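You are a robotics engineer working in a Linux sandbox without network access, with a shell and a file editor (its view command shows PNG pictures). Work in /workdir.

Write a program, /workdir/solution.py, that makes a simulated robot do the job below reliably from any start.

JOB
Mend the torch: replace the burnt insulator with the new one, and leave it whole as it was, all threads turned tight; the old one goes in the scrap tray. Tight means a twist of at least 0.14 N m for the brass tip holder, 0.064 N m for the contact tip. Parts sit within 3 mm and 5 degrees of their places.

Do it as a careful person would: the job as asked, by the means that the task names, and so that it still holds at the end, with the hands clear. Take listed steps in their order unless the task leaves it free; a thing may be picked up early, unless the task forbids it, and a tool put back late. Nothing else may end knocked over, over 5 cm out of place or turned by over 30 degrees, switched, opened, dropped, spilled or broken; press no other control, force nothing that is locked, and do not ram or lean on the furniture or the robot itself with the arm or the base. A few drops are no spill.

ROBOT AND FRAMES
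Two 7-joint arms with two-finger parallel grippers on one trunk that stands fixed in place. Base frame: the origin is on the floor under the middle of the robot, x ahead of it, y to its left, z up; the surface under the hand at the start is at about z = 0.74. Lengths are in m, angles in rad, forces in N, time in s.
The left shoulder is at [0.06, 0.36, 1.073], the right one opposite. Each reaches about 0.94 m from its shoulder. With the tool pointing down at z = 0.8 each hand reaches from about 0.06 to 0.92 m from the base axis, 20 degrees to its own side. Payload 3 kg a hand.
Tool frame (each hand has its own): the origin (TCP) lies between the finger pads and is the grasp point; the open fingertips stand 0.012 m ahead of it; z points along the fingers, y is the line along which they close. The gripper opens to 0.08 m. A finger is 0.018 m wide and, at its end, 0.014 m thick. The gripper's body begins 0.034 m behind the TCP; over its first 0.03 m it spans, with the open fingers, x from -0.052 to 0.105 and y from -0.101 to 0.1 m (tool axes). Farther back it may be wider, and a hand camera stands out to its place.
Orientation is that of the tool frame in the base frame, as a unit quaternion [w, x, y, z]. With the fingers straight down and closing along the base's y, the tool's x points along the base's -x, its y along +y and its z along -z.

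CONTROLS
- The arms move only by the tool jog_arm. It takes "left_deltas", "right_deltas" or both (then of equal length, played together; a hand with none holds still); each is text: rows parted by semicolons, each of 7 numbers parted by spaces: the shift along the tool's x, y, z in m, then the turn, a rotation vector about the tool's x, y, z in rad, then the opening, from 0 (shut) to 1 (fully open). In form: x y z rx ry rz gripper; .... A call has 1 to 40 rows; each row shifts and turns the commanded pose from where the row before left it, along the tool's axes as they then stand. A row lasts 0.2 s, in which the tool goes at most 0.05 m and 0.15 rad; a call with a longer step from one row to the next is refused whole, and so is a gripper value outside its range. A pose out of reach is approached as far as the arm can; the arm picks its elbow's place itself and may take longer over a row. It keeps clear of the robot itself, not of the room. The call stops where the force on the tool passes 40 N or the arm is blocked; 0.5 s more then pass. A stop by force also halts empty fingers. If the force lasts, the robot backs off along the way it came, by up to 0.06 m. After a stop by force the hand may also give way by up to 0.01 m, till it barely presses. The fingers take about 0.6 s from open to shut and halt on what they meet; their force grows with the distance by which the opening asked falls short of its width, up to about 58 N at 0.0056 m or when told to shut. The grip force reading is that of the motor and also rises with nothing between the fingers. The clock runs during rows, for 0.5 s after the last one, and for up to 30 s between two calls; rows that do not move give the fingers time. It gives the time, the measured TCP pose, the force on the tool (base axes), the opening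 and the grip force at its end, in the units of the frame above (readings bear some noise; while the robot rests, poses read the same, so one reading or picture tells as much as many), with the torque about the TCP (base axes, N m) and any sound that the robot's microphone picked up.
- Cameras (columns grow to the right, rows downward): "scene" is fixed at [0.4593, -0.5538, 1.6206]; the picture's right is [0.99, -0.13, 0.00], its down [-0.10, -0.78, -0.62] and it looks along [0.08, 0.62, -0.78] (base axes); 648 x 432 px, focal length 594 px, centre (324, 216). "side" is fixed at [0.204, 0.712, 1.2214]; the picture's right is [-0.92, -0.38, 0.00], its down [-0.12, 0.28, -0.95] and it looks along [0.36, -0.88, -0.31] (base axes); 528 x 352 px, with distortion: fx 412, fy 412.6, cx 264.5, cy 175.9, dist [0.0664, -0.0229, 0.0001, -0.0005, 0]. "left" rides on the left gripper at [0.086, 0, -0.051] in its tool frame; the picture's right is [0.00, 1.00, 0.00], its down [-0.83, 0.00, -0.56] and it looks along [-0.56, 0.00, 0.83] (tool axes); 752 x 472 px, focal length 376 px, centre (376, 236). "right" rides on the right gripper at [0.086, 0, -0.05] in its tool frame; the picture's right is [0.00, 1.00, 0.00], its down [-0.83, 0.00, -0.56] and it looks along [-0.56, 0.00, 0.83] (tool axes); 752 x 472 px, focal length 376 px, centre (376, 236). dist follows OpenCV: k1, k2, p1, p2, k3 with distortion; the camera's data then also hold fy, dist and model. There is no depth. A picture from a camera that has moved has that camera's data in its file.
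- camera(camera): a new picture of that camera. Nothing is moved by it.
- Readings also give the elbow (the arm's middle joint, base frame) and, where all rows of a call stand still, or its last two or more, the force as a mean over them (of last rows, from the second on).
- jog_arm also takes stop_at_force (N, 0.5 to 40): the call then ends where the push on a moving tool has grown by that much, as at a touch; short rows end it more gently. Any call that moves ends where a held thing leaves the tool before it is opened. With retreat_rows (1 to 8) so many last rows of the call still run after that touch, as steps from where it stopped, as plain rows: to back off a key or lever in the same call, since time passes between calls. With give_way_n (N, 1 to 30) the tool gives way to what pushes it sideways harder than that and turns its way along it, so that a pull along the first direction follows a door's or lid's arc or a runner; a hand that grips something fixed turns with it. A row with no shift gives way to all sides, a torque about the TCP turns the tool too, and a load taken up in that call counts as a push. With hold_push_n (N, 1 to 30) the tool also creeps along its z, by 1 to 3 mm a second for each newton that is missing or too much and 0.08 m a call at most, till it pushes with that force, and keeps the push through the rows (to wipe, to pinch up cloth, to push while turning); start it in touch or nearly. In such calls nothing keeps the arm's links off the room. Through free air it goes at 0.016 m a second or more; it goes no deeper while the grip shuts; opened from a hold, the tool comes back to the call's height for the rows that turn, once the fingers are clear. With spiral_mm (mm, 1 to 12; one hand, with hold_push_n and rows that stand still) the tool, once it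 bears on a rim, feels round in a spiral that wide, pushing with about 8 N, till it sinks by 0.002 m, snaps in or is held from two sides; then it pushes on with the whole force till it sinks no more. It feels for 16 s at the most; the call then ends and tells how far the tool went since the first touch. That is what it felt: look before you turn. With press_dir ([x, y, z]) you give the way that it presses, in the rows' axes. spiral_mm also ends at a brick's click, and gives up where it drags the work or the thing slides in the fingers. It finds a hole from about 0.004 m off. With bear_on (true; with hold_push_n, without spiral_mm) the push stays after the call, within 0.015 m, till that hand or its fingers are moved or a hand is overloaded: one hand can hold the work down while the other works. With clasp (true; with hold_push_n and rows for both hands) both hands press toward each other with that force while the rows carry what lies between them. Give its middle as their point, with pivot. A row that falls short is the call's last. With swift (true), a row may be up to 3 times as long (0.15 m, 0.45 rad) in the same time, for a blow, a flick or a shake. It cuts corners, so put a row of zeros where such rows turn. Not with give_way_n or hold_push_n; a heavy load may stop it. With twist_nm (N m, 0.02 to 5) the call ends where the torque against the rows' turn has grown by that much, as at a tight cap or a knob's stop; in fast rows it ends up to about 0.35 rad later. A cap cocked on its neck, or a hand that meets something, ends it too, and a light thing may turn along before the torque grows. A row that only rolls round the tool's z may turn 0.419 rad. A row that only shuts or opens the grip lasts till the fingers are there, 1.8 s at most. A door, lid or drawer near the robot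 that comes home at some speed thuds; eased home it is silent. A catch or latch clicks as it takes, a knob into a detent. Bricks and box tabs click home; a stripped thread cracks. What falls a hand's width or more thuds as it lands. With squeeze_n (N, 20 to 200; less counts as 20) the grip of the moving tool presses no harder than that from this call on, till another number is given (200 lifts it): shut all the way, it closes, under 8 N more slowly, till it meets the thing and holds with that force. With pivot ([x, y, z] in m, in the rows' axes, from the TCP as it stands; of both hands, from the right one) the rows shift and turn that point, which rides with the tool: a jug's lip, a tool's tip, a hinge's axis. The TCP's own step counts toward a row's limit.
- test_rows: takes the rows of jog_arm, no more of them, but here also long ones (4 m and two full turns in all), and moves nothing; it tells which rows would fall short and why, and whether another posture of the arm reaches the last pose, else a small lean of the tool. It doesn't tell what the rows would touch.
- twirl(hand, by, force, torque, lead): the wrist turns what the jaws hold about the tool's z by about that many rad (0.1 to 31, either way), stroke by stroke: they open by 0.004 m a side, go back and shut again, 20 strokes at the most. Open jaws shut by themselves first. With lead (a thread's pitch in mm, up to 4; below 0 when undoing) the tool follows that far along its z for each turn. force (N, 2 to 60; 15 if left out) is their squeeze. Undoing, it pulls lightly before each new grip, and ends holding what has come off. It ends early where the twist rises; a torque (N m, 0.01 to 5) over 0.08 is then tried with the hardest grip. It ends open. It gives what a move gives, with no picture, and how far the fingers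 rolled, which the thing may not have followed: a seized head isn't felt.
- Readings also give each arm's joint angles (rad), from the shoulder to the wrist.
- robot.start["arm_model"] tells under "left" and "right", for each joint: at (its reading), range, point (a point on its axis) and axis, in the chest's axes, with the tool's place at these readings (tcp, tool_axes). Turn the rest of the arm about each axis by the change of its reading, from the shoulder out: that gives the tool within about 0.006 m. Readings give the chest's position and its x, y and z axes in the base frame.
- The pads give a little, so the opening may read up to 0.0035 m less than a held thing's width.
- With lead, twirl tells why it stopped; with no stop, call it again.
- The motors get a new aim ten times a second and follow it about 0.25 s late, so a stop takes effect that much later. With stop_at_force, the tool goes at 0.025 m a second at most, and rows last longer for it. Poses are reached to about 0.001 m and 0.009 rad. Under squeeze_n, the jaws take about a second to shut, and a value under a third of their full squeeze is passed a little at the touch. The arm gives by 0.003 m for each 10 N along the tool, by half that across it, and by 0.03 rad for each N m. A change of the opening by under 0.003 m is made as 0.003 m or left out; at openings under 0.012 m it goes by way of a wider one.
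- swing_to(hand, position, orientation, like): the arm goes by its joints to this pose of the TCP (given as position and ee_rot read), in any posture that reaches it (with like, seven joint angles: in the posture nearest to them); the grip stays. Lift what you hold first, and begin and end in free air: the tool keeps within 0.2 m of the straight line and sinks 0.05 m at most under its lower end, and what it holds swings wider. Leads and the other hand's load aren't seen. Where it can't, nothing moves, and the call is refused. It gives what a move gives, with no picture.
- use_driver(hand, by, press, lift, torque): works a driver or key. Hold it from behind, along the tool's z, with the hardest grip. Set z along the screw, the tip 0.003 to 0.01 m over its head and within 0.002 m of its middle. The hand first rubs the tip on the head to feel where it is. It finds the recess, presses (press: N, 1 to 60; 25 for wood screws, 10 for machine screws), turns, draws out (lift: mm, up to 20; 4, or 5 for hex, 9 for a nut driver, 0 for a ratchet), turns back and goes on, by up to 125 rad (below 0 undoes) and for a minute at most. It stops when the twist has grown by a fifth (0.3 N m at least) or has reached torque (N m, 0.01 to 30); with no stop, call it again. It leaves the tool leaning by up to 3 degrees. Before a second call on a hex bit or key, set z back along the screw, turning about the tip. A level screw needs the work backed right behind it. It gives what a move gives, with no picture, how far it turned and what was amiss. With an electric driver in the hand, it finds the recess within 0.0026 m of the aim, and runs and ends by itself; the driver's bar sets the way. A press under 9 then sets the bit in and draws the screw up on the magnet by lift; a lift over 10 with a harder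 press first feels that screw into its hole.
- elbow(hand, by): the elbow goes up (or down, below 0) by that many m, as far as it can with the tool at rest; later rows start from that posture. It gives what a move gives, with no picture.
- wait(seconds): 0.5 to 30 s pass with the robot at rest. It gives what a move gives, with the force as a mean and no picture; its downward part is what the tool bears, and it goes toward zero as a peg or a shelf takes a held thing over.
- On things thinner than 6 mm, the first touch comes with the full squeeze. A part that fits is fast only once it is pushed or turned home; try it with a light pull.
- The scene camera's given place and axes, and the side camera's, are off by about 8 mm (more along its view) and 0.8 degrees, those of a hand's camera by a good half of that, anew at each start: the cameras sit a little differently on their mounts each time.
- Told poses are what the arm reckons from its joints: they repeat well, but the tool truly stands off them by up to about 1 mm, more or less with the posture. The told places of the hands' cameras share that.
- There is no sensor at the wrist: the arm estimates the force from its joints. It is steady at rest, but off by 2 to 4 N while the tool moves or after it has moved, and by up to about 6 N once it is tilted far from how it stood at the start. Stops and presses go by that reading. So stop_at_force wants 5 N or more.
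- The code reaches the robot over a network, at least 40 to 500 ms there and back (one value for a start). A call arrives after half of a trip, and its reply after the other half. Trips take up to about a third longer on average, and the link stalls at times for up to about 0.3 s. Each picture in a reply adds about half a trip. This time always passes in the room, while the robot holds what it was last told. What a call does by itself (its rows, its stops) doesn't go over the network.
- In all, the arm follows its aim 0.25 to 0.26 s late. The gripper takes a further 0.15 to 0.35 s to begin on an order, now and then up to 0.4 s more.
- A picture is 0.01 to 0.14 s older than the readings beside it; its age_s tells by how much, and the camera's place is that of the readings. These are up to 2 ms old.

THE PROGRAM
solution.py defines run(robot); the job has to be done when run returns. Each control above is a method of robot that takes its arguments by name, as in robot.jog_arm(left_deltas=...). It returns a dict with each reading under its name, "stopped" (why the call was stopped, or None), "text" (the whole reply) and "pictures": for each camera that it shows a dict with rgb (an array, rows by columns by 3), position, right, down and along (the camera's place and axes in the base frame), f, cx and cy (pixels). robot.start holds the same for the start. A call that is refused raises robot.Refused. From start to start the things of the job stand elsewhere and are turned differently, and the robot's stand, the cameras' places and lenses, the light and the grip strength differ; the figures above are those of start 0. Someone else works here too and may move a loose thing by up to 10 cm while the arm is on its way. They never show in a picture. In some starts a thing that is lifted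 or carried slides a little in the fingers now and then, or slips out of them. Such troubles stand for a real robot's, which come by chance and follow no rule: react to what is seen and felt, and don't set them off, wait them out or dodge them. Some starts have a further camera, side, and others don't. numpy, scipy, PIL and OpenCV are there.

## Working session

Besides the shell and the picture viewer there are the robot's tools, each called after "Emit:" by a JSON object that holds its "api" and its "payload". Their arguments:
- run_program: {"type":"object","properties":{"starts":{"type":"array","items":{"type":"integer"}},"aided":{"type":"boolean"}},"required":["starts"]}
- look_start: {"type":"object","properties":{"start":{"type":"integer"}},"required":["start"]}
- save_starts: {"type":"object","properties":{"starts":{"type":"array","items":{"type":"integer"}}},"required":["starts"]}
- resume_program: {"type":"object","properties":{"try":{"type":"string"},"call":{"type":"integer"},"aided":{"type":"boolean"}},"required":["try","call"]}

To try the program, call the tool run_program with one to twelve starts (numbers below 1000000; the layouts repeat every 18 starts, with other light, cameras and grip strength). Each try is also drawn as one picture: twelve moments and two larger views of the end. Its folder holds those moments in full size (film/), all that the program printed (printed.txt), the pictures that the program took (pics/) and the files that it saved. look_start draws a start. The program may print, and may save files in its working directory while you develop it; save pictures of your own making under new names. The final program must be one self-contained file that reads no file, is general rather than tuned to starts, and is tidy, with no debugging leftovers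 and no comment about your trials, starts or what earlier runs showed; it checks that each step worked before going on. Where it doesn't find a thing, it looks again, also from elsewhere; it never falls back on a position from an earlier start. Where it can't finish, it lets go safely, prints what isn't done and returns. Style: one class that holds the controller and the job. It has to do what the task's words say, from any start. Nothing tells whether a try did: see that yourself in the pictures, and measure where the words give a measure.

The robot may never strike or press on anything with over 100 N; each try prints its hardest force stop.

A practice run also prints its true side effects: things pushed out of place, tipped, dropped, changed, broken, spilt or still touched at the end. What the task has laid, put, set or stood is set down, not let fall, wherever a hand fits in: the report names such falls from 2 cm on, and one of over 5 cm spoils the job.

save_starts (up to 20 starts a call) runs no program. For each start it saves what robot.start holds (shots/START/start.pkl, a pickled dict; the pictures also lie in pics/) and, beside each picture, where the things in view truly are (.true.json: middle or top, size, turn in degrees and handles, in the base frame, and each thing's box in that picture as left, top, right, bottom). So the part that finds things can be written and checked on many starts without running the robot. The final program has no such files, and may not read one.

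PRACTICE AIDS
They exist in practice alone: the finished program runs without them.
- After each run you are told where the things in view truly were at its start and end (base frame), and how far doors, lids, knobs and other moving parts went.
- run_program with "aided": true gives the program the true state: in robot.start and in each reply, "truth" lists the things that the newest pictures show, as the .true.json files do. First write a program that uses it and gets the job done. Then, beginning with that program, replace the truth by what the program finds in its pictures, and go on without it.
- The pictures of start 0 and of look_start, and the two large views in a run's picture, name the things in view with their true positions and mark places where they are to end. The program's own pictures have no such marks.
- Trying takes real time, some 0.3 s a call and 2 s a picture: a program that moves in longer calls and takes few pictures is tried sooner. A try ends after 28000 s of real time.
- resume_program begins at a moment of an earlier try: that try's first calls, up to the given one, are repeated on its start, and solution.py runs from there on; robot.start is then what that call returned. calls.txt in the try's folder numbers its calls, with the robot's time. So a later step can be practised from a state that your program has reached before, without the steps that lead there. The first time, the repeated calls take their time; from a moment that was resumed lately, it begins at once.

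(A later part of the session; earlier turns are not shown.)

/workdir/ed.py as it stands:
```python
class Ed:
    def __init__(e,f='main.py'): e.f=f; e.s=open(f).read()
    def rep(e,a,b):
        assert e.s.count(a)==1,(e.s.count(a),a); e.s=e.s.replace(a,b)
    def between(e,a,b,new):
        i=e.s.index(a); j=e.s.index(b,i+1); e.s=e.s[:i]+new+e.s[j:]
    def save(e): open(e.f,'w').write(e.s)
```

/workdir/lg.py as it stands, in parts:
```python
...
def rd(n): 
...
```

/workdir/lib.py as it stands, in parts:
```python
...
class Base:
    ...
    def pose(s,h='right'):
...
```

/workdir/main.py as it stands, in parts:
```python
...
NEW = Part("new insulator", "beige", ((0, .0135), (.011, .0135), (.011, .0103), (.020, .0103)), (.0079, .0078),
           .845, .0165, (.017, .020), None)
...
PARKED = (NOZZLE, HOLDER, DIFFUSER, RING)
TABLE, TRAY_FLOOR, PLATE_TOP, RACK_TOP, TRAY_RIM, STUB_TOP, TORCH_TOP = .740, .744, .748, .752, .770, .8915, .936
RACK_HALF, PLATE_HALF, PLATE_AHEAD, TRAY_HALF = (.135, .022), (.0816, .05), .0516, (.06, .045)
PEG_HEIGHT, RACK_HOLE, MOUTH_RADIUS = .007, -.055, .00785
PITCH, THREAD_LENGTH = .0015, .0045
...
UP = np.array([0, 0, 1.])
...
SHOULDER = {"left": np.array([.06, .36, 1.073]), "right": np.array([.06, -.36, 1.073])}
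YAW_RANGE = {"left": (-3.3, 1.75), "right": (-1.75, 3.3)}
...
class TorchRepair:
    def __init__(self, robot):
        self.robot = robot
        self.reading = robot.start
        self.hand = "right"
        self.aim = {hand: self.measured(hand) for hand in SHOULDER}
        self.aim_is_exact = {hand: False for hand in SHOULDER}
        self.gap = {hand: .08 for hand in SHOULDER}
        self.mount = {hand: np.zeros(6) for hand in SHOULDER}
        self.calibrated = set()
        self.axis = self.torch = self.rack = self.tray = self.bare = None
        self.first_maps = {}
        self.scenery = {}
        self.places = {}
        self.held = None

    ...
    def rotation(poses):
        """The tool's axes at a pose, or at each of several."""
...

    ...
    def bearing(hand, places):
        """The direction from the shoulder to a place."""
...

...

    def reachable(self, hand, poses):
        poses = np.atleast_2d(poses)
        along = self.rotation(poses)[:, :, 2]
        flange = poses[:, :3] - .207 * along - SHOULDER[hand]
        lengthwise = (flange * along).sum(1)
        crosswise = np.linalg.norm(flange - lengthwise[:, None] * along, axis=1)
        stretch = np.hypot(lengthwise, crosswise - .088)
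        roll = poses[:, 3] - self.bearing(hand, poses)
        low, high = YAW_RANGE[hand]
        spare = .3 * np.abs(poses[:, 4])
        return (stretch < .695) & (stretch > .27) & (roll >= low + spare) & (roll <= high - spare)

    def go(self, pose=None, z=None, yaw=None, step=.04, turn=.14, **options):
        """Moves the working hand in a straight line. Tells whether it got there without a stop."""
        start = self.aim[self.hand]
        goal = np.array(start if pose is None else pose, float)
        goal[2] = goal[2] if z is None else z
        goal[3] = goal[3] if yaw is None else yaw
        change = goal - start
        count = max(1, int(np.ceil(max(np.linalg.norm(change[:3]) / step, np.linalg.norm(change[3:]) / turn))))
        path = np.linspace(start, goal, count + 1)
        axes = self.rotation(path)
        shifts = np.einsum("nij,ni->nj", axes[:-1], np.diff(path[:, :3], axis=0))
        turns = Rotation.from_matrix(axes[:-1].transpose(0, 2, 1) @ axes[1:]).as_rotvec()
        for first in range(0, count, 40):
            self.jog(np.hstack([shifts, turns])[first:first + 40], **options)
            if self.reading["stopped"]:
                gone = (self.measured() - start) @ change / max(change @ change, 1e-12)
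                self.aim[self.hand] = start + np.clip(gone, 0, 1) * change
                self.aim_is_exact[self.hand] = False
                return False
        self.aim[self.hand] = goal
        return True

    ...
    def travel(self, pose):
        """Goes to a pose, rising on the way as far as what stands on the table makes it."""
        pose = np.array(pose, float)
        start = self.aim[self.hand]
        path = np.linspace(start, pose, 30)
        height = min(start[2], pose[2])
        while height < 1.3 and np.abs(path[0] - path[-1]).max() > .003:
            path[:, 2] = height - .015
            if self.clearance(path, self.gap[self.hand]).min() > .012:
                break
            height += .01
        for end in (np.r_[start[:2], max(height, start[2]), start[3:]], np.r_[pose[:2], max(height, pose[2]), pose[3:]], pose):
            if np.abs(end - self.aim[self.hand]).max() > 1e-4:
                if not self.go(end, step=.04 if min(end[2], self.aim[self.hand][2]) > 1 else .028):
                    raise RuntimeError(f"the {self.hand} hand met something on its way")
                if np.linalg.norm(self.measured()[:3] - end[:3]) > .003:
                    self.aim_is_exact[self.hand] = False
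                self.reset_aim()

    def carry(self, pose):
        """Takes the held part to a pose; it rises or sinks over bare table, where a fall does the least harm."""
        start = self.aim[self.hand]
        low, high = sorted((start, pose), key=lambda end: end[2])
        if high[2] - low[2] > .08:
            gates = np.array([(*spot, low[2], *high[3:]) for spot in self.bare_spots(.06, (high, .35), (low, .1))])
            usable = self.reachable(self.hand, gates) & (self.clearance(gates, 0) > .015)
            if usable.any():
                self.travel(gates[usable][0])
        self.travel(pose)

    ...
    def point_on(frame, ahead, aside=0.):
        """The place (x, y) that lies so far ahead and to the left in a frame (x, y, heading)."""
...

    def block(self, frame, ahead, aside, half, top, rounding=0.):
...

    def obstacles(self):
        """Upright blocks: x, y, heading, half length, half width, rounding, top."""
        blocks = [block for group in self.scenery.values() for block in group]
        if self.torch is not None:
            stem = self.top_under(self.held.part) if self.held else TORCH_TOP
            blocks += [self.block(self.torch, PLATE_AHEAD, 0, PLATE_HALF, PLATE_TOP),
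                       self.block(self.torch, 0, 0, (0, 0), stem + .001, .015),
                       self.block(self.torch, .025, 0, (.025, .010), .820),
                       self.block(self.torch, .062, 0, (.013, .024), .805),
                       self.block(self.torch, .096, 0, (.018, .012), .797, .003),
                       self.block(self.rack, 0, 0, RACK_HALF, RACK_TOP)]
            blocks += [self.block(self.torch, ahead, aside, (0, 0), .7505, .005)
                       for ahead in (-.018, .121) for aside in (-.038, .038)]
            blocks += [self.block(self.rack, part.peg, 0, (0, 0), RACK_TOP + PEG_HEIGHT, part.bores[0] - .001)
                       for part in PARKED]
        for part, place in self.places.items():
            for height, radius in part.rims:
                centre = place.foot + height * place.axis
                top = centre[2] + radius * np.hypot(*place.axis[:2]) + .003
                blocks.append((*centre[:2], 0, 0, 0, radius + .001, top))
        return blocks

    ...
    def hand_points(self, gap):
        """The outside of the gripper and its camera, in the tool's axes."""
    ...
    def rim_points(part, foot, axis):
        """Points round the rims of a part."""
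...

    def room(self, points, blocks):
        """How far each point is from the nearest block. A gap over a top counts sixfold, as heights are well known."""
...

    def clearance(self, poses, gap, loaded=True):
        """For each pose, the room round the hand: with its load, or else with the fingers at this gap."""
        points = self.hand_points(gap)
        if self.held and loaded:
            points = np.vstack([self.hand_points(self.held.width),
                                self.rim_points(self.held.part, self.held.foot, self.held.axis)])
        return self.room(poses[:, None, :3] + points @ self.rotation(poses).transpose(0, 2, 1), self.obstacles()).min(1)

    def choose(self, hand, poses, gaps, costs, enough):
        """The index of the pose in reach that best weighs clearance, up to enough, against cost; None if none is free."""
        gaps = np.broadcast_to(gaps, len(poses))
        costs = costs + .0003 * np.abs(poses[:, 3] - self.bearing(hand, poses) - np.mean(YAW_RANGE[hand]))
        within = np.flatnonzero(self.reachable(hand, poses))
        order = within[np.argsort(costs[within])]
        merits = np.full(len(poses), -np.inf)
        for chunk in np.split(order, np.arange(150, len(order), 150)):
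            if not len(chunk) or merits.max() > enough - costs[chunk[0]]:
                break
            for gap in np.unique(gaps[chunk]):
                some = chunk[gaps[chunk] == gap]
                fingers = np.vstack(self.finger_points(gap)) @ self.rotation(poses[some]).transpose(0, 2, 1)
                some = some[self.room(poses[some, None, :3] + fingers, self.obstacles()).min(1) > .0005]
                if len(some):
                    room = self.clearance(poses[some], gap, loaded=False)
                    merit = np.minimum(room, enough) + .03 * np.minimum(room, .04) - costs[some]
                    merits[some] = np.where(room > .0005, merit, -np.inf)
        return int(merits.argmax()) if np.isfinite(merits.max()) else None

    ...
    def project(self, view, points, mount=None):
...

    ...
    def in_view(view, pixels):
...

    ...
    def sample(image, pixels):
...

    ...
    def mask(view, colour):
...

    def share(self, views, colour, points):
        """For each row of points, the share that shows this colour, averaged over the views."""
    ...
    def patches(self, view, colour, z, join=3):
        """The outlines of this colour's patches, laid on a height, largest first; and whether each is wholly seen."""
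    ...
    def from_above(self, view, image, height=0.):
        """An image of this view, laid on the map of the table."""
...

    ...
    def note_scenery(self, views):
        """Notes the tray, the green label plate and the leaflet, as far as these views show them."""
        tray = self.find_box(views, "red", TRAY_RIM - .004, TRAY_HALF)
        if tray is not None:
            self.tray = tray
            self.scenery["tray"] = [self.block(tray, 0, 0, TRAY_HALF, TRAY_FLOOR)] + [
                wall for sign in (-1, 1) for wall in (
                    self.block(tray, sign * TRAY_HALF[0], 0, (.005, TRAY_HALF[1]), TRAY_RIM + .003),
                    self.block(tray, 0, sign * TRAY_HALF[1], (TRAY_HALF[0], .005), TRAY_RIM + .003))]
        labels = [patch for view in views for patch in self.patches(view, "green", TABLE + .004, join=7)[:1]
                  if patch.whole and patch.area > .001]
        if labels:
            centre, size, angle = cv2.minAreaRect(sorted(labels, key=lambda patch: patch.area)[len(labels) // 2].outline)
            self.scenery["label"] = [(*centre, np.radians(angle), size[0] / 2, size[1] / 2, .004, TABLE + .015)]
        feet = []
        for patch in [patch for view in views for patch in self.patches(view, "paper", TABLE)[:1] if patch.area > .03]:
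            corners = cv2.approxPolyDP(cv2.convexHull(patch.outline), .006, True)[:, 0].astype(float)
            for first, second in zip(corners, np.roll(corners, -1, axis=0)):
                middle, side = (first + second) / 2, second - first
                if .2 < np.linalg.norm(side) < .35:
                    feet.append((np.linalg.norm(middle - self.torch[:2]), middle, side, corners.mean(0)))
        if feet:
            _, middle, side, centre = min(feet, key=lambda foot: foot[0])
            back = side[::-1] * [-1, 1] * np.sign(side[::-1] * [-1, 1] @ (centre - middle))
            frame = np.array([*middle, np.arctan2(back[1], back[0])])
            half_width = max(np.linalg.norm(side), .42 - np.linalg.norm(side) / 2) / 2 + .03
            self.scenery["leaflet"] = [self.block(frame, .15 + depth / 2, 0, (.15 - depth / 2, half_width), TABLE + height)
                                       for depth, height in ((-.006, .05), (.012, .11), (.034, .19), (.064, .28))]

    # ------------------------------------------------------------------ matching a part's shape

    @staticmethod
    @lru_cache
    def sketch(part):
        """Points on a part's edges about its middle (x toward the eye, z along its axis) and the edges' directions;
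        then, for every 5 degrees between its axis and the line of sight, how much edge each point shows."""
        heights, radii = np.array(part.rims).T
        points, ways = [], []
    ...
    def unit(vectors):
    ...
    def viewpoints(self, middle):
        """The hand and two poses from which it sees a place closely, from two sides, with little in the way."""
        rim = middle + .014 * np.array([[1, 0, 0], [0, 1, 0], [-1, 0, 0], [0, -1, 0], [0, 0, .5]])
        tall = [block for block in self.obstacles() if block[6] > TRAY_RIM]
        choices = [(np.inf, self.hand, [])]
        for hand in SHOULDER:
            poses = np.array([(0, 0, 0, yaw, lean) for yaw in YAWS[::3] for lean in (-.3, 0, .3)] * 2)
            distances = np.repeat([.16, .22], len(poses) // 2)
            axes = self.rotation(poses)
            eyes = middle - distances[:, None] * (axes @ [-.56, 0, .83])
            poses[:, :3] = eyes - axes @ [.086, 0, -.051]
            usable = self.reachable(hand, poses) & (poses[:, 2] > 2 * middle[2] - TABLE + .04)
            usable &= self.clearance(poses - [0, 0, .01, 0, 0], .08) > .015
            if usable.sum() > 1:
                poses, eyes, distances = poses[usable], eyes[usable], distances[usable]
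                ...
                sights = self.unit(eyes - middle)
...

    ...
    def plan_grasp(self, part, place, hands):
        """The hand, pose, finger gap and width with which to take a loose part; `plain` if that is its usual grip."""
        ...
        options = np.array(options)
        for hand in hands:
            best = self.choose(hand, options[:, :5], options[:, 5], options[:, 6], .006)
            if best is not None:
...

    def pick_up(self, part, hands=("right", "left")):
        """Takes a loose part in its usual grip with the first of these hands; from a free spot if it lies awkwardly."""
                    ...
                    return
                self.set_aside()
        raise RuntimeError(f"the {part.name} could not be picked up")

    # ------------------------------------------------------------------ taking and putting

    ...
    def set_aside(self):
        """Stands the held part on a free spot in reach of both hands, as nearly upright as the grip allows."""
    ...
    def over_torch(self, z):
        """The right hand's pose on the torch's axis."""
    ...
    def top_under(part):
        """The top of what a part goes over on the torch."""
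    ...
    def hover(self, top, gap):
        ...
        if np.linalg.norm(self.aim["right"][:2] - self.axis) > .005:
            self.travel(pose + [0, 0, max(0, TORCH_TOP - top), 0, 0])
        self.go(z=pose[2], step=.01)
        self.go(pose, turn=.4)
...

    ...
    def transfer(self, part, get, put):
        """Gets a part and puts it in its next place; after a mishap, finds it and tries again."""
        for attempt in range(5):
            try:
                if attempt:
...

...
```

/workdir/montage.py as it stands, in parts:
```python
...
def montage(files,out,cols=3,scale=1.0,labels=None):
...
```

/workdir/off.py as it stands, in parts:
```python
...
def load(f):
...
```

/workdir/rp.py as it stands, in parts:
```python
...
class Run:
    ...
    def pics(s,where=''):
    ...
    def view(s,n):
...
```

```bash
cd /workdir; python3 lg.py 19.9 151 170 new| cut -c1-190; echo; python3 lg.py 19.10 154 168 new | cut -c1-190; python3 - <<'E'
from rp import *
ims=[]
for run,ns in(('19.9',(149,151)),('19.10',(152,154,185,187))):
    r=Run(run)
    for n in r.pics():
        if n in range(ns[0]-1,ns[1]+1) or (len(ns)>2 and n in range(ns[2]-1,ns[3]+1)): ims.append(Image.fromarray(r.view(n).rgb.astype(np.uint8)))
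montage(ims,'tmp/a.png',3,.56)
E
```

```text
151 came _run_code/pick_up/locate                |new i [798 -33 750] y134 t0 
152 jog_ pick_up/travel/go                       t286 r p[790.6 -59.9 950.7] y1.50 F[ 0.   0.5 -0.2] g80.0/0 |new i [798 -33 750] y134 t0 
153 jog_ pick_up/travel/go                       t288 r p[797.9 -32.8 950.5] y0.60 F[ 0.5 -0.5 -0.8] g80.0/0 |new i [798 -33 750] y134 t0 
154 jog_ pick_up/travel/go                       t290 r p[797.7 -31.7 790.6] y0.60 F[ 1.8 -0.9  0.1] g80.0/0 |new i [798 -33 750] y134 t0 
155 jog_ _run_code/pick_up/set_gap               t291 r p[797.6 -32.  790.3] y0.60 F[ 2.5 -1.1  0.4] g38.9/0 |new i [798 -33 750] y134 t0 
156 jog_ pick_up/take/lower/go                   t294 r p[801.7 -31.3 767.9] y0.60 F[ 0.6 -1.6  1.2] g38.9/0 |new i [798 -33 750] y134 t0 STOP
157 jog_ pick_up/take/lower/go                   t296 r p[805.3 -30.1 769. ] y0.60 F[-0.8 -1.2  0.5] g38.9/0 |new i [798 -33 750] y134 t0 STOP
158 jog_ pick_up/take/go                         t297 r p[804.1 -30.7 789.7] y0.60 F[ 1.3 -1.3  0.2] g38.9/0 |new i [798 -33 750] y134 t0 
159 jog_ pick_up/locate/travel/go                t299 r p[801.8 -31.7 919.3] y0.60 F[ 0.9 -0.7  0.8] g38.9/0 |new i [798 -33 750] y134 t0 
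160 swin pick_up/locate/travel                   t300 r p[797.2 -33.1 920.7] y0.60 F[ 1.6 -0.7  0.8] g38.9/0 |new i [798 -33 750] y134 t0 
161 jog_ pick_up/locate/travel/go                t302 r p[772.6 -40.4 919.9] y0.30 F[ 1.6 -0.5  0.2] g38.9/0 |new i [798 -33 750] y134 t0 
162 jog_ pick_up/locate/travel/go                t303 r p[772.3 -39.4 827.7] y0.30 F[ 1.5 -0.5  1.8] g38.9/0 |new i [798 -33 750] y134 t0 
163 jog_ pick_up/locate/set_gap                  t305 r p[772.3 -39.7 827.6] y0.30 F[ 1.6 -0.9  1.5] g80.0/0 |new i [798 -33 750] y134 t0 
164 came _run_code/pick_up/locate                |new i [798 -33 750] y134 t0 
165 jog_ pick_up/locate/look/travel/go           t307 r p[772.8 -39.8 947.3] y0.30 F[ 1.3  0.5 -0.2] g80.0/0 |new i [798 -33 750] y134 t0 
166 jog_ pick_up/locate/look/travel/go           t310 r p[797.3 -58.8 946.6] y1.50 F[0.2 1.7 0. ] g80.0/0 |new i [798 -33 750] y134 t0 
167 jog_ pick_up/locate/look/travel/go           t312 r p[797.8 -59.8 827.8] y1.50 F[-0.7  0.4 -0.5] g80.0/0 |new i [798 -33 750] y134 t0 
168 came _run_code/pick_up/locate                |new i [798 -33 750] y134 t0 
169 jog_ pick_up/travel/go                       t319 r p[797.4 -59.2 950.7] y1.50 F[ 0.8  0.9 -0.1] g80.0/0 |new i [798 -33 750] y134 t0 
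170 jog_ pick_up/travel/go                       t321 r p[797.9 -33.1 950.7] y0.60 F[ 0.8 -0.2  1.3] g80.0/0 |new i [798 -33 750] y134 t0 

154 came _run_code/pick_up/locate                |new i [750 -93 755] y-74 t31 
155 jog_ pick_up/travel/go                       t277 r p[748.9 -97.2 849.9] y1.20 F[ 0.4 -2.8  0.7] g80.0/0 |new i [750 -93 755] y-74 t31 
156 jog_ pick_up/travel/go                       t278 r p[748.7 -84.6 850.7] y1.59 F[-1.7 -0.4  1.2] g80.0/0 |new i [750 -93 755] y-74 t31 
157 jog_ pick_up/travel/go                       t279 r p[748.6 -83.8 800.4] y1.59 F[-2.1 -0.2  0.8] g80.0/0 |new i [787 -56 750] y-114 t0 
158 jog_ _run_code/pick_up/set_gap               t281 r p[748.4 -83.8 800.1] y1.59 F[-2.   0.4  1.5] g33.0/0 |new i [792 -52 750] y-114 t0 
159 jog_ pick_up/take/lower/go                   t283 r p[748.9 -83.7 767.3] y1.59 F[-2.4  0.6  1. ] g33.0/0 |new i [792 -52 750] y-114 t0 
160 jog_ pick_up/take/shut                       t285 r p[748.9 -83.7 767.3] y1.59 F[-2.3  0.6  1. ] g0.0/35 |new i [792 -52 750] y-114 t0 
161 jog_ pick_up/take/set_gap                    t286 r p[748.9 -83.7 767.3] y1.59 F[-2.3  0.5  0.9] g33.0/0 |new i [792 -52 750] y-114 t0 
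162 jog_ pick_up/take/go                         t288 r p[748.7 -84.  799.9] y1.59 F[-1.7 -0.5 -1.3] g33.0/0 |new i [792 -52 750] y-114 t0 
163 jog_ pick_up/locate/travel/go                t289 r p[748.8 -84.  899.8] y1.59 F[-1.7 -1.2  0.3] g33.0/0 |new i [792 -52 750] y-114 t0 
164 jog_ pick_up/locate/travel/go                t293 r p[745.5 -93.1 900.7] y-0.30 F[ 0.1 -1.7  0.8] g33.0/0 |new i [792 -52 750] y-114 t0 
165 jog_ pick_up/locate/travel/go                t294 r p[745.  -93.2 839. ] y-0.30 F[-1.7 -1.7  0.1] g33.0/0 |new i [792 -52 750] y-114 t0 
166 jog_ pick_up/locate/set_gap                  t296 r p[745.5 -93.2 838.6] y-0.30 F[-1.1 -1.6 -0.1] g79.8/0 |new i [792 -52 750] y-114 t0 
167 came _run_code/pick_up/locate                |new i [792 -52 750] y-114 t0 
168 jog_ pick_up/locate/look/travel/go           t298 r p[745.5 -93.2 908. ] y-0.30 F[-2.  -2.1  0.7] g79.8/0 |new i [792 -52 750] y-114 t0 
```

View /workdir/tmp/a.png

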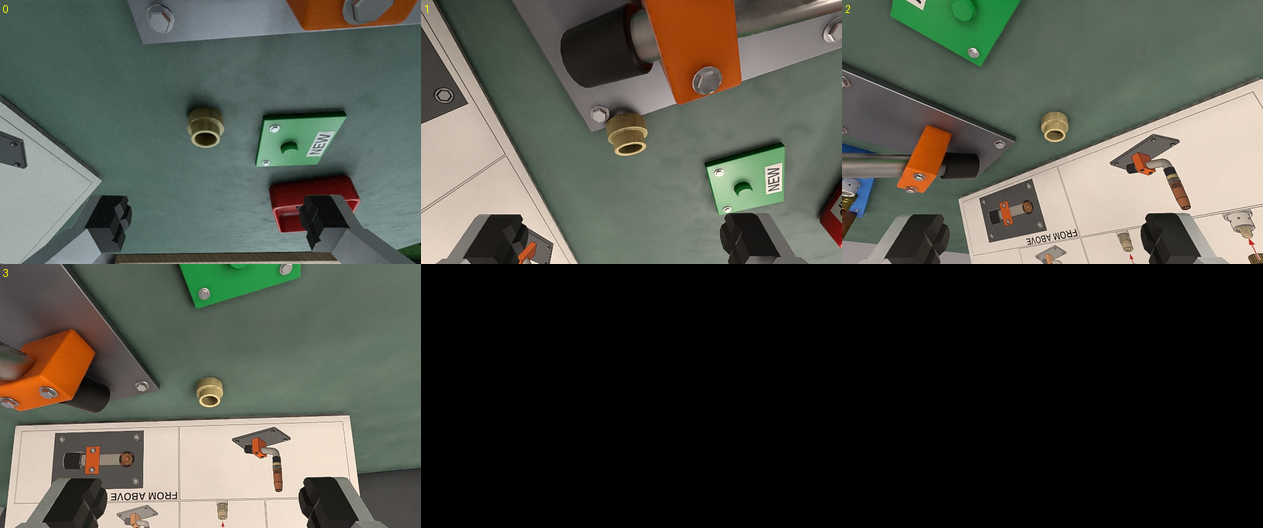

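```bash
cd /workdir; python3 - <<'E'
import lg
d,L=lg.rd('19.9')
for n in (154,155,156,157):
    o=L[n-1]['out']; print(o['stopped'],o['right_position'],o['right_ee_rot'],o['right_wrist_force'],o['right_moment'],o['right_joint angles'],o['right_elbow'])
E
grep -E "plan" runs/019_start9/notes.txt | tail -3 | cut -c1-200; tail -1 runs/019_start9/notes.txt; ls runs/019_start9/film
```

```text
None [0.7977, -0.0317, 0.7906] [0.144, -0.292, 0.944, 0.044] [1.8, -0.9, 0.1] [0.21, 0.13, -0.1] [-0.01, 1.218, 0.649, 1.154, -0.794, 0.696, 0.143] [0.3799, -0.3129, 1.12]
None [0.7976, -0.032, 0.7903] [0.144, -0.292, 0.944, 0.044] [2.5, -1.1, 0.4] [0.18, 0.18, -0.07] [-0.01, 1.218, 0.649, 1.155, -0.796, 0.696, 0.145] [0.3799, -0.3129, 1.12]
stopped in row 9 (right hand): the arm was blocked (hand on something outside); the commanded pose is now the measured one [0.8017, -0.0313, 0.7679] [0.15, -0.292, 0.943, 0.044] [0.6, -1.6, 1.2] [0.1, 0.13, 0.0] [0.014, 1.272, 0.625, 1.105, -0.796, 0.667, 0.134] [0.3808, -0.307, 1.1019]
stopped in row 3 (right hand): the arm was blocked (hand on something outside); the commanded pose is now the measured one [0.8053, -0.0301, 0.769] [0.156, -0.292, 0.943, 0.044] [-0.8, -1.2, 0.5] [0.11, 0.02, -0.05] [0.021, 1.278, 0.621, 1.087, -0.796, 0.66, 0.133] [0.381, -0.3049, 1.1]
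[557] plan_grasp namespace(hand='right', pose=array([ 0.7969, -0.0325,  0.7572,  0.6   , -0.3   ]), gap=np.float64(0.039), width=np.float64(0.027), plain=np.float64(0.0)) cpu 1.4
[574] plan_grasp namespace(hand='right', pose=array([ 0.7967, -0.0328,  0.7572,  0.6   , -0.3   ]), gap=np.float64(0.039), width=np.float64(0.027), plain=np.float64(0.0)) cpu 1.4
[595] plan_grasp namespace(hand='right', pose=array([ 0.5041, -0.0491,  0.7565,  1.4   ,  0.    ]), gap=np.float64(0.039), width=np.float64(0.027), plain=np.float64(1.0)) cpu 1.1
calls axis [ 0.6899 -0.149 ] torch [ 0.6905 -0.1485  0.0003] rack [ 0.6903 -0.3687  1.5727] mount {'left': array([0., 0., 0., 0., 0., 0.]), 'right': array([-0.002 ,  0.0025,  0.0036,  0.0029, -0.0036,  0.001 ])} tray [0.6788 0.1344 1.8169]
00_0s.png
01_59s.png
02_100s.png
03_167s.png
04_260s.png
05_358s.png
06_550s.png
07_722s.png
08_898s.png
09_1106s.png
10_1291s.png
11_1508s.png
```

View /workdir/runs/019_start9/film.png

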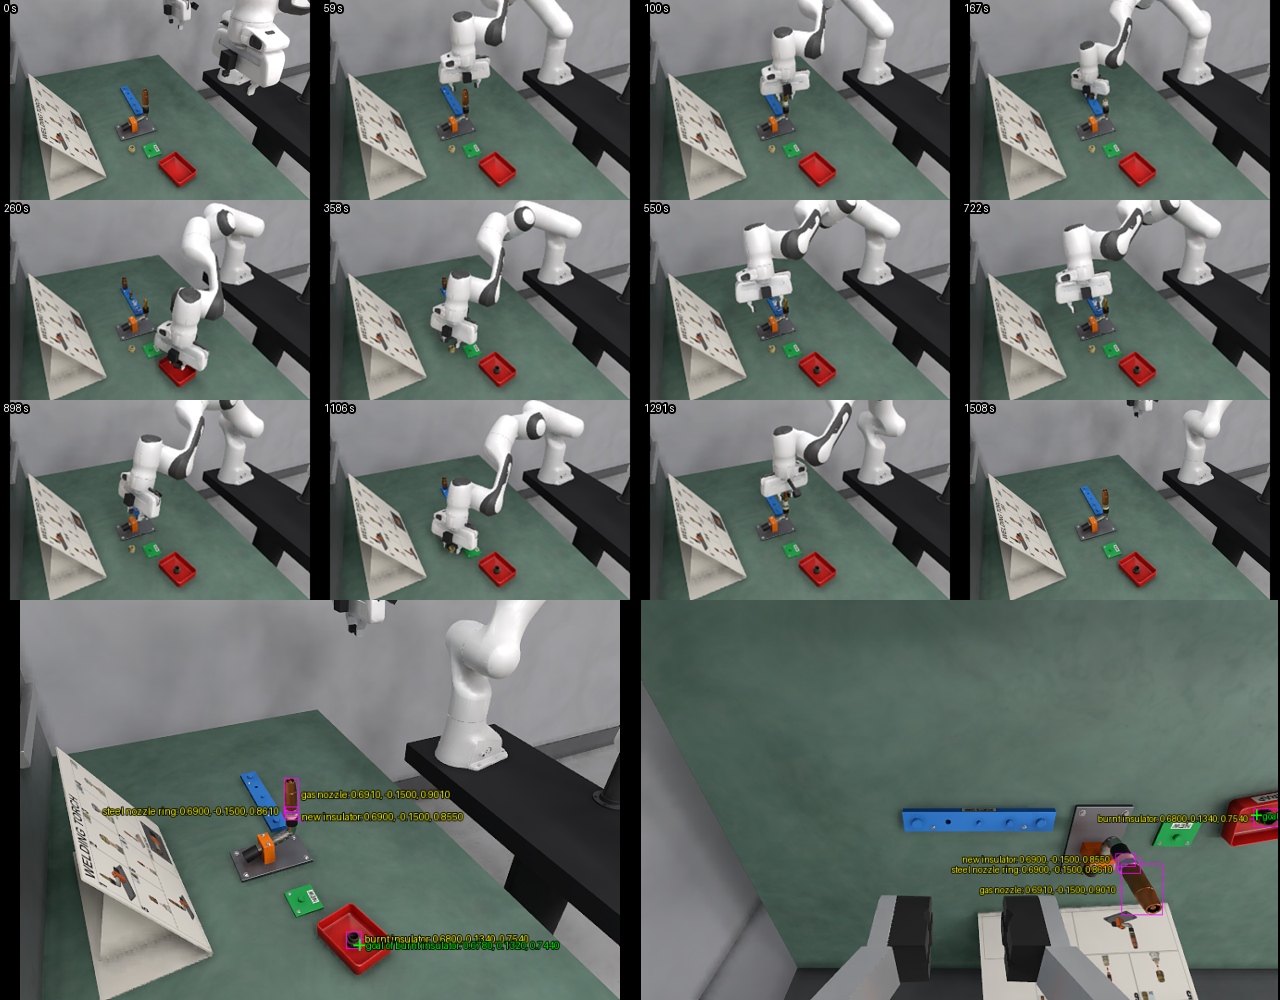

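View /workdir/runs/019_start9/film/05_358s.png

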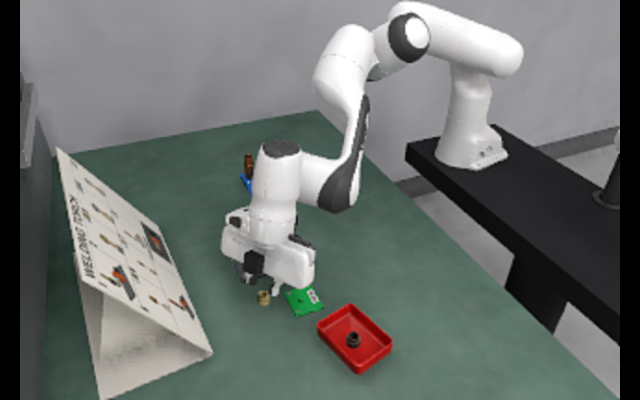

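```bash
cd /workdir; python3 - <<'E'
import pickle,numpy as np
np.set_printoptions(suppress=True,precision=4,linewidth=200)
s=pickle.load(open('shots/9/start.pkl','rb'))
m=s['arm_model']['right']; print(type(m), m.keys() if isinstance(m,dict) else len(m))
print(m)
E
```

```text
<class 'dict'> dict_keys(['at', 'range', 'point', 'axis', 'slides', 'tcp', 'tool_axes'])
{'at': [0.00105, -0.46181, 0.07348, 2.37103, 0.03351, 1.23133, 0.0562], 'range': [[-2.86234, 2.86234], [-1.72788, 1.72788], [-2.86234, 2.86234], [0.10472, 3.03687], [-2.86234, 2.86234], [-0.57596, 3.12414], [-3.64774, 2.07694]], 'point': [[0.06, -0.36, 0.0], [0.06, -0.36, 0.0], [-0.0808, -0.3602, 0.2829], [-0.0072, -0.354, 0.3196], [0.3816, -0.3296, 0.2695], [0.3816, -0.3296, 0.2695], [0.4695, -0.3248, 0.1626]], 'axis': [[0.0, 0.0, 1.0], [-0.0011, 1.0, 0.0], [-0.4456, -0.0005, 0.8952], [-0.0668, 0.9972, -0.0327], [0.9416, 0.0522, -0.3327], [-0.0557, 0.9985, -0.001], [0.0003, -0.001, -1.0]], 'slides': [False, False, False, False, False, False, False], 'tcp': [0.4696, -0.3249, 0.0626], 'tool_axes': [[-1.0, 0.0004, -0.0003], [0.0004, 1.0, -0.001], [0.0003, -0.001, -1.0]]}
```

```bash
cd /workdir; cat > fk.py <<'E'
import pickle,glob,numpy as np,lg
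from scipy.spatial.transform import Rotation as Rot
np.set_printoptions(suppress=True,precision=3,linewidth=200)
M=pickle.load(open('shots/9/start.pkl','rb'))['arm_model']
def fk(h,q):
    m=M[h]; P=np.array(m['point']+[m['tcp']]); A=np.array(m['axis'])
    for i in range(7):
        R=Rot.from_rotvec(A[i]*(q[i]-m['at'][i])); P[i+1:]=P[i]+R.apply(P[i+1:]-P[i]); 
        if i<6: A[i+1:]=R.apply(A[i+1:])
    return P+[0,0,1.0726],A
if __name__=='__main__':
  from main import SHOULDER
  rows=[]
  for run in ('19.9','19.17','19.4','19.10','18.28','18.20','18.31'):
    d,L=lg.rd(run)
    for e in L:
        o=e['out']; h='left' if 'left_deltas' in e['args'] else 'right'
        if 'time' not in o or o[h+'_position'][2]>.9: continue
        P,A=fk(h,o[h+'_joint angles']); along=A[6]; fl=np.array(o[h+'_position'])-.207*along
        u=SHOULDER[h]-fl; u-=along*(u@along); u/=np.linalg.norm(u); n=np.cross(along,u)
        ut=(P[5]-P[6])/.088
        rows.append((np.degrees(np.arccos(-along[2])),np.degrees(np.arctan2(ut@n,ut@u)),A[5]@n,np.linalg.norm(P[7]-o[h+'_position']),h=='left'))
        if run=='19.9' and e['n']==156: print(P[5],A[5],fl+.088*u,n,np.array([.69,-.15,.8915])-P[5])
  rows=np.array(rows)
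  for left in (0,1):
   for lo,hi in((0,2),(2,12),(12,30),(30,60)):
    r=rows[(rows[:,0]>=lo)&(rows[:,0]<hi)&(rows[:,4]==left)]
    if len(r): print(left,lo,hi,len(r),np.percentile(r[:,1],[0,5,50,95,100]),r[:,2].mean(),r[:,3].max())
E
python3 fk.py
```

```text
[ 0.687 -0.124  0.937] [-0.665  0.746 -0.045] [ 0.671 -0.097  0.938] [-0.383  0.922  0.061] [ 0.003 -0.026 -0.045]
0 0 2 462 [-44.156 -34.682 -19.687  50.916  54.26 ] 0.8968804211531497 0.001900930311960611
0 2 12 20 [-32.203 -32.196 -22.674 -17.667 -17.662] 0.9105329015645653 0.001849152762228046
0 12 30 266 [-37.829 -23.582 -12.021  13.868  25.807] 0.9663482569349618 0.0020008974591333548/workdir/fk.py:22: RuntimeWarning: invalid value encountered in arccos
  rows.append((np.degrees(np.arccos(-along[2])),np.degrees(np.arctan2(ut@n,ut@u)),A[5]@n,np.linalg.norm(P[7]-o[h+'_position']),h=='left'))
```

```bash
cd /workdir; cat >> rp.py <<'E'
def rebuilt(n,part=None):
    r=Run(n); j=r.job; vs=[r.view(k) for k in r.pics()[:5]]; j.held=None; j.hand='right'
    j.note_scenery(vs); r.first=vs
    bare=np.max([j.from_above(v,j.mask(v,'table')) for v in vs],axis=0); j.bare=main.CELL*cv2.distanceTransform(cv2.medianBlur(bare,3),cv2.DIST_L2,5)
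    return r,j
E
cat > t10.py <<'E'
from rp import *
ims=[]
for run in ('19.10','19.9','19.17','19.4'):
    r,j=rebuilt(run); print(run,np.array(j.scenery['leaflet'][0]))
    b=j.scenery['leaflet'][0]; foot=np.r_[j.point_on(b[:3],-b[3]+.006),b[2]]
    for v in r.first[:2]+r.first[4:]:
        im=v.rgb.astype(np.uint8).copy()
        for th,col in((20,(255,0,255)),(30,(0,255,255)),(40,(255,255,0))):
            t=np.radians(th); w=b[4]-.03
            P=np.array([[*j.point_on(foot,s*np.sin(t),a),.74+s*np.cos(t)] for s,a in((0,-w),(0,w),(.3,w),(.3,-w))])
            cv2.polylines(im,[j.project(v,P).astype(np.int32)],True,col,1)
        ims.append(Image.fromarray(im))
montage(ims,'tmp/a.png',3,.56)
E
python3 t10.py
```

```text
19.10 [ 0.9992 -0.1033 -0.2573  0.153   0.197   0.      0.79  ]
19.9 [ 1.0942 -0.1768  0.0925  0.153   0.2017  0.      0.79  ]
19.17 [ 1.0726 -0.0994 -0.1798  0.153   0.1818  0.      0.79  ]
19.4 [ 0.9624 -0.0958 -0.1175  0.153   0.1982  0.      0.79  ]
```

View /workdir/tmp/a.png

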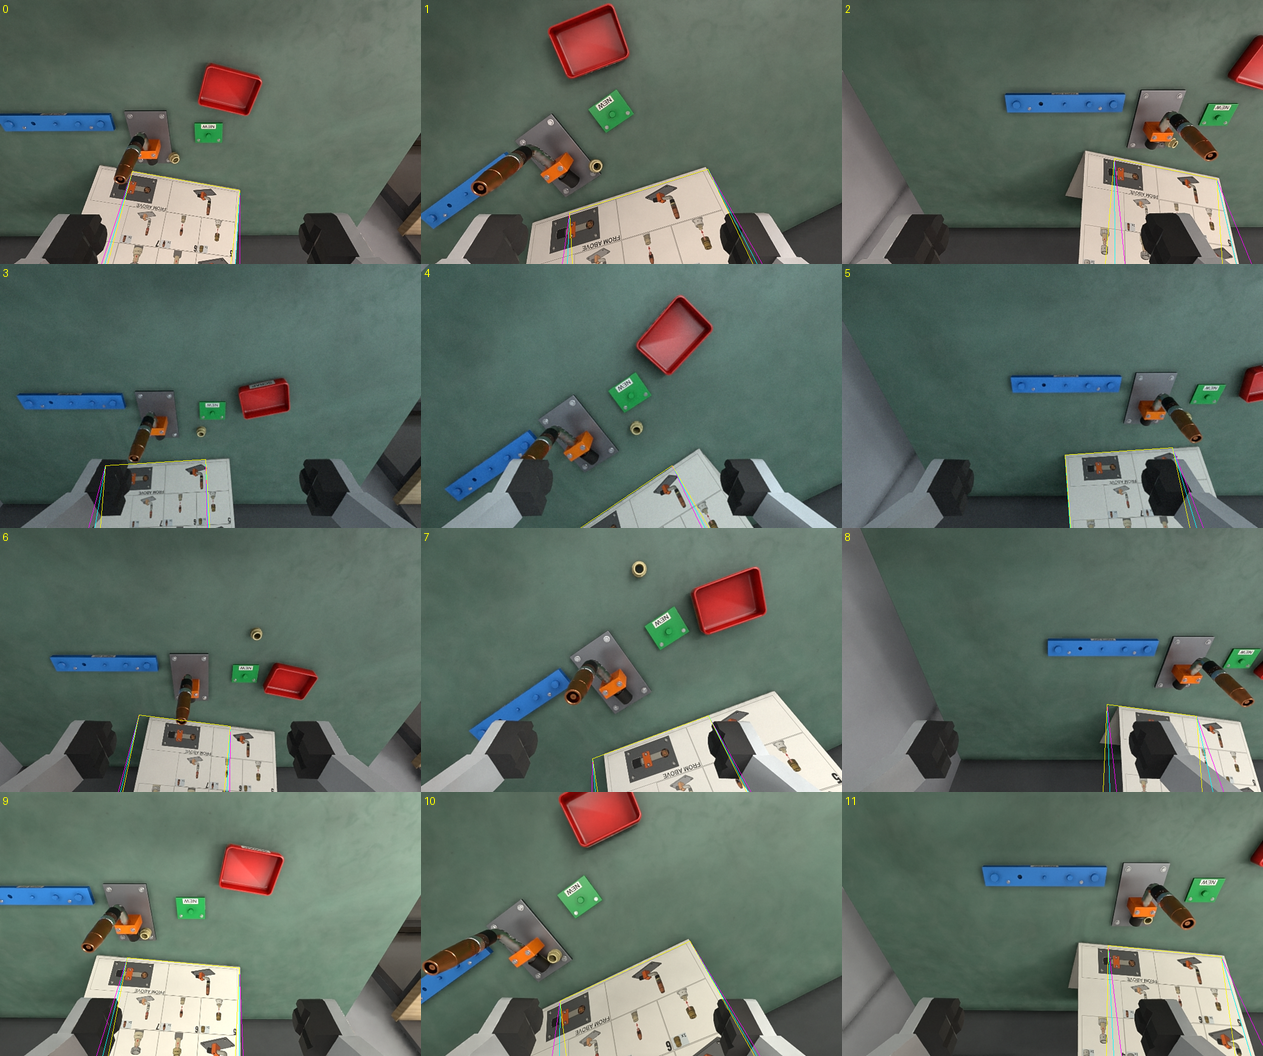

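```bash
cd /workdir; cat > t11.py <<'E'
from rp import *
from scipy.optimize import minimize
ims=[]
for run in ('19.10','19.9','19.17','19.4'):
    r,j=rebuilt(run); b=j.scenery['leaflet'][0]; foot=np.r_[j.point_on(b[:3],-b[3]+.006),b[2]]
    vs=[r.view(k) for k in r.pics()[:14]]
    ms=[cv2.GaussianBlur(cv2.morphologyEx(j.mask(v,'paper'),cv2.MORPH_CLOSE,np.ones((5,5))).astype(np.float32),(0,0),2) for v in vs]
    def pts(p,d):
        x,y,h,w,t=p; S=np.linspace(.02,.3,25); A=np.linspace(-w+.01,w-.01,30)
        sa=[(d,a) for a in A]+[(s,sg*(w-d)) for s in S for sg in(-1,1)]
        return np.array([[*j.point_on((x,y,h),s*np.sin(t),a),.741+s*np.cos(t)] for s,a in sa])
    def f(p,d):
        tot=0
        for v,m in zip(vs,ms):
            a,b_=j.project(v,pts(p,d)),j.project(v,pts(p,-d)); ok=j.in_view(v,a)&j.in_view(v,b_)
            tot+=((j.sample(m,a)-j.sample(m,b_))*ok).sum()
        return -tot
    best=min(([*j.point_on(foot,0,a),foot[2],.21,.6] for a in np.arange(-.1,.11,.01)),key=lambda p:f(p,.015))
    for d in (.015,.006,.003):
        best=minimize(f,best,args=(d,),method='Nelder-Mead',options=dict(initial_simplex=np.vstack([best,best+np.diag([.005,.01,.02,.01,.08])]),maxfev=300)).x
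    print(run,best,np.degrees(best[4]),f(best,.003),j.axis)
E
python3 t11.py
```

```text
19.10 [ 0.8382 -0.1089 -0.2562  0.2106  0.4986] 28.567900855406716 -265.36954 [ 0.6393 -0.1511]
19.9 [ 0.9453 -0.1509  0.0878  0.2132  0.6895] 39.50578872435683 -187.78363 [ 0.6899 -0.149 ]
19.17 [ 0.942   0.0196 -0.1783  0.2118  0.4979] 28.529695225911272 -172.99474 [ 0.69   -0.0497]
19.4 [ 0.8078 -0.1213 -0.1045  0.2112  0.4919] 28.181961394890656 -260.70477 [ 0.5904 -0.1998]
```

```bash
cd /workdir; cat > rw5.py <<'E'
from ed import Ed
e=Ed()
e.between('''        feet = []
        for patch in [patch''','    # ------------------------------------------------------------------ matching','''        self.note_leaflet(views)

    def note_leaflet(self, views):
        """The leaflet leans back from the straight edge of its paper that is nearest to the torch."""
        feet = []
        for patch in [patch for view in views for patch in self.patches(view, "paper", TABLE)[:1] if patch.area > .03]:
            corners = cv2.approxPolyDP(cv2.convexHull(patch.outline), .006, True)[:, 0].astype(float)
            for first, second in zip(corners, np.roll(corners, -1, axis=0)):
                middle, across = (first + second) / 2, (second - first)[::-1] * [-1, 1]
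                back = across * np.sign(across @ (corners.mean(0) - middle))
                if .15 < np.linalg.norm(back) < 2.2 * LEAFLET_HALF and back @ (middle - self.torch[:2]) > 0:
                    merit = np.linalg.norm(back) / 2 - np.linalg.norm(middle - self.torch[:2])
                    feet.append((merit, (*middle, np.arctan2(back[1], back[0]))))
        if feet:
            frame = max(feet)[1]
            offsets = np.arange(-.35, .35, .004)
            margin = np.array([[(*self.point_on(frame, depth, offset), TABLE + depth / LEAFLET_SLOPE)
                                for depth in (.002, .004, .006)] for offset in offsets])
            paper = offsets[self.share(views, "paper", margin) > .15]
            low, high = (paper.min(), paper.max()) if len(paper) else (0, 0)
            half = max(LEAFLET_HALF, 2 * LEAFLET_HALF - (high - low) / 2) + .005
            depths = (-.004, .012, .03, .05, .08, .145)
            self.scenery["leaflet"] = [self.block(frame, .15, (low + high) / 2, (.15 - front, half),
                                                  TABLE + .005 + back / LEAFLET_SLOPE)
                                       for front, back in zip(depths, depths[1:])]

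''')
e.rep('PEG_HEIGHT, RACK_HOLE, MOUTH_RADIUS = .007, -.055, .00785','PEG_HEIGHT, RACK_HOLE, MOUTH_RADIUS, LEAFLET_HALF, LEAFLET_SLOPE = .007, -.055, .00785, .211, .54')
# wrist
e.between('    def reachable(self','    def go(self','''    def flange(self, hand, poses):
        """For each pose: the tool's z, the place of the last joint, and the way square to z from it to the shoulder."""
        along = self.rotation(poses)[:, :, 2]
        flange = poses[:, :3] - .207 * along
        inward = SHOULDER[hand] - flange
        return along, flange, self.unit(inward - (inward * along).sum(1, keepdims=True) * along)

    def reachable(self, hand, poses):
        _, flange, inward = self.flange(hand, poses)
        stretch = np.linalg.norm(flange + .088 * inward - SHOULDER[hand], axis=1)
        roll = poses[:, 3] - self.bearing(hand, poses)
        low, high = YAW_RANGE[hand]
        spare = .3 * np.abs(poses[:, 4])
        return (stretch < .695) & (stretch > .27) & (roll >= low + spare) & (roll <= high - spare)

''')
e.between('    def clearance(self','    def choose(self','''    def wrist_points(self, hand, poses):
        """For each pose, points on the underside of the wrist, wherever the elbow may swivel it."""
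        along, flange, inward = self.flange(hand, poses)
        points = [((radius + .056 * np.sin(tilt)) * np.cos(turn), (radius + .056 * np.sin(tilt)) * np.sin(turn),
                   .056 * np.cos(tilt)) for radius, first, last in ((.088, -.9, 1), (.12, 0, 1.7))
                  for turn in np.arange(first, last, .17) for tilt in np.arange(-.8, 2, .4)]
        return flange[:, None] + np.array(points) @ np.stack([inward, np.cross(along, inward), along], axis=1)

    def clearance(self, hand, poses, gap=None):
        """For each pose, the room round hand and wrist: with the fingers at this gap, or else as they are, load and all."""
        if gap is None and self.held:
            points = np.vstack([self.hand_points(self.held.width),
                                self.rim_points(self.held.part, self.held.foot, self.held.axis)])
        else:
            points = self.hand_points(self.gap[hand] if gap is None else gap)
        points = poses[:, None, :3] + points @ self.rotation(poses).transpose(0, 2, 1)
        return self.room(np.hstack([points, self.wrist_points(hand, poses)]), self.obstacles()).min(1)

''')
e.rep('self.clearance(path, self.gap[self.hand])','self.clearance(self.hand, path)')
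e.rep('self.clearance(gates, 0)','self.clearance(self.hand, gates)')
e.rep('self.clearance(poses[some], gap, loaded=False)','self.clearance(hand, poses[some], gap)')
e.rep('self.clearance(poses - [0, 0, .01, 0, 0], .08)','self.clearance(hand, poses - [0, 0, .01, 0, 0], .08)')
e.rep('''            stem = self.top_under(self.held.part) if self.held else TORCH_TOP
''','')
e.rep('stem + .001, .015','self.stem + .001, .015')
e.rep('''        self.first_maps = {}
''','''        self.stem = TORCH_TOP
        self.first_maps = {}
        self.missed = []
''')
e.rep('''            self.travel(pose + [0, 0, max(0, TORCH_TOP - top), 0, 0])
''','''            self.go(z=max(self.aim["right"][2], pose[2], TORCH_TOP + .03), step=.03)
            self.travel(self.over_torch(max(pose[2], TORCH_TOP + .03)))
''')
e.rep('''        for attempt in range(5):
            try:''','''        self.stem = self.top_under(part)
        for attempt in range(5):
            try:''')
e.rep('''"""The index of the pose in reach that best weighs clearance, up to enough, against cost; None if none is free."""''',
 '''"""The index and merit of the pose in reach that best weighs clearance, up to enough, against cost."""''')
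e.rep('return int(merits.argmax()) if np.isfinite(merits.max()) else None','return (int(merits.argmax()) if np.isfinite(merits.max()) else None), merits.max()')
e.s=e.s.replace('best = self.choose(','best, _ = self.choose(')
e.between('''        for hand in hands:
            best, _ = self.choose''','    def pick_up','''        for pose in self.missed:
            options[(np.abs(options[:, :5] - pose) < (.02, .02, .02, .35, .2)).all(1), 6] += .004
        plans = []
        for rank, hand in enumerate(hands):
            best, merit = self.choose(hand, options[:, :5], options[:, 5], options[:, 6] + .004 * rank, .006)
            if best is not None:
                gap, _, width, plain = options[best, 5:]
                plans.append(SimpleNamespace(hand=hand, pose=options[best, :5], gap=gap, width=width, plain=plain, merit=merit))
        if not plans:
            raise RuntimeError(f"the {part.name} lies where no hand can take it")
        return max(plans, key=lambda plan: plan.merit)

''')
e.rep('''                self.set_aside()
        raise RuntimeError(f"the {part.name} could not be picked up")''','''                self.set_aside()
            else:
                self.missed.append(plan.pose)
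        raise RuntimeError(f"the {part.name} could not be picked up")''')
e.save()
E
python3 rw5.py; cat > t12.py <<'E'
from rp import *
from main import *
import time
for run,foot in (('19.10',(.7913,-.054,.74)),('19.9',(.7986,-.0316,.74)),('19.4',(.6942,-.1706,.748)),('19.17',(.6008,.1152,.74))):
    r,j=rebuilt(run); b=j.scenery['leaflet'][0]; print(run,j.point_on(b[:3],-.15),b[2],b[4]); j.stem=STUB_TOP
    for p in PARKED: j.places[p]=SimpleNamespace(foot=np.r_[j.point_on(j.rack,p.peg),RACK_TOP],axis=UP)
    pl=SimpleNamespace(foot=np.array(foot),axis=UP,upright=True)
    for hands in(['right'],['left']):
        t=time.time()
        try: print(j.plan_grasp(NEW,pl,hands),time.time()-t)
        except RuntimeError as e: print(e,time.time()-t)
E
python3 t12.py
```

```text
19.10 [ 0.8397 -0.1064] -0.2635224252830882 0.216
namespace(hand='right', pose=array([ 0.7903, -0.0541,  0.7634,  0.1   , -0.15  ]), gap=np.float64(0.033), width=np.float64(0.0206), plain=np.float64(0.0), merit=np.float64(0.002586252555551815)) 0.8317093849182129
namespace(hand='left', pose=array([ 0.7897, -0.0514,  0.7658, -1.    , -0.45  ]), gap=np.float64(0.033), width=np.float64(0.0206), plain=np.float64(0.0), merit=np.float64(0.00045679106591980153)) 0.628223180770874
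19.9 [ 0.9469 -0.1513] 0.09045276973413655 0.2189999999999998
namespace(hand='right', pose=array([ 0.7962, -0.0298,  0.7628,  2.5   ,  0.45  ]), gap=np.float64(0.033), width=np.float64(0.0206), plain=np.float64(0.0), merit=np.float64(0.0014249992860849107)) 0.7174742221832275
namespace(hand='left', pose=array([ 0.7963, -0.0296,  0.7658, -0.7   , -0.45  ]), gap=np.float64(0.033), width=np.float64(0.0206), plain=np.float64(0.0), merit=np.float64(0.0003104445705271056)) 0.6507480144500732
19.4 [ 0.8062 -0.1207] -0.10317950816403355 0.2169999999999998
namespace(hand='right', pose=array([ 0.6958, -0.1648,  0.7707,  1.3   ,  0.15  ]), gap=np.float64(0.033), width=np.float64(0.0206), plain=np.float64(0.0), merit=np.float64(0.0008183342157684556)) 0.852679967880249
namespace(hand='left', pose=array([ 0.694 , -0.1676,  0.7708, -1.5   , -0.45  ]), gap=np.float64(0.025), width=np.float64(0.0206), plain=np.float64(0.0), merit=np.float64(-0.008048575464613298)) 1.9654450416564941
19.17 [0.9495 0.0224] -0.17548200866924166 0.216
namespace(hand='right', pose=array([0.6008, 0.1152, 0.7565, 1.5   , 0.    ]), gap=np.float64(0.039), width=np.float64(0.027), plain=np.float64(1.0), merit=np.float64(0.006808776220381743)) 0.6842012405395508
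namespace(hand='left', pose=array([ 0.6008,  0.1152,  0.7565, -1.2   ,  0.    ]), gap=np.float64(0.039), width=np.float64(0.027), plain=np.float64(1.0), merit=np.float64(0.006809980187996195)) 0.918586254119873
```

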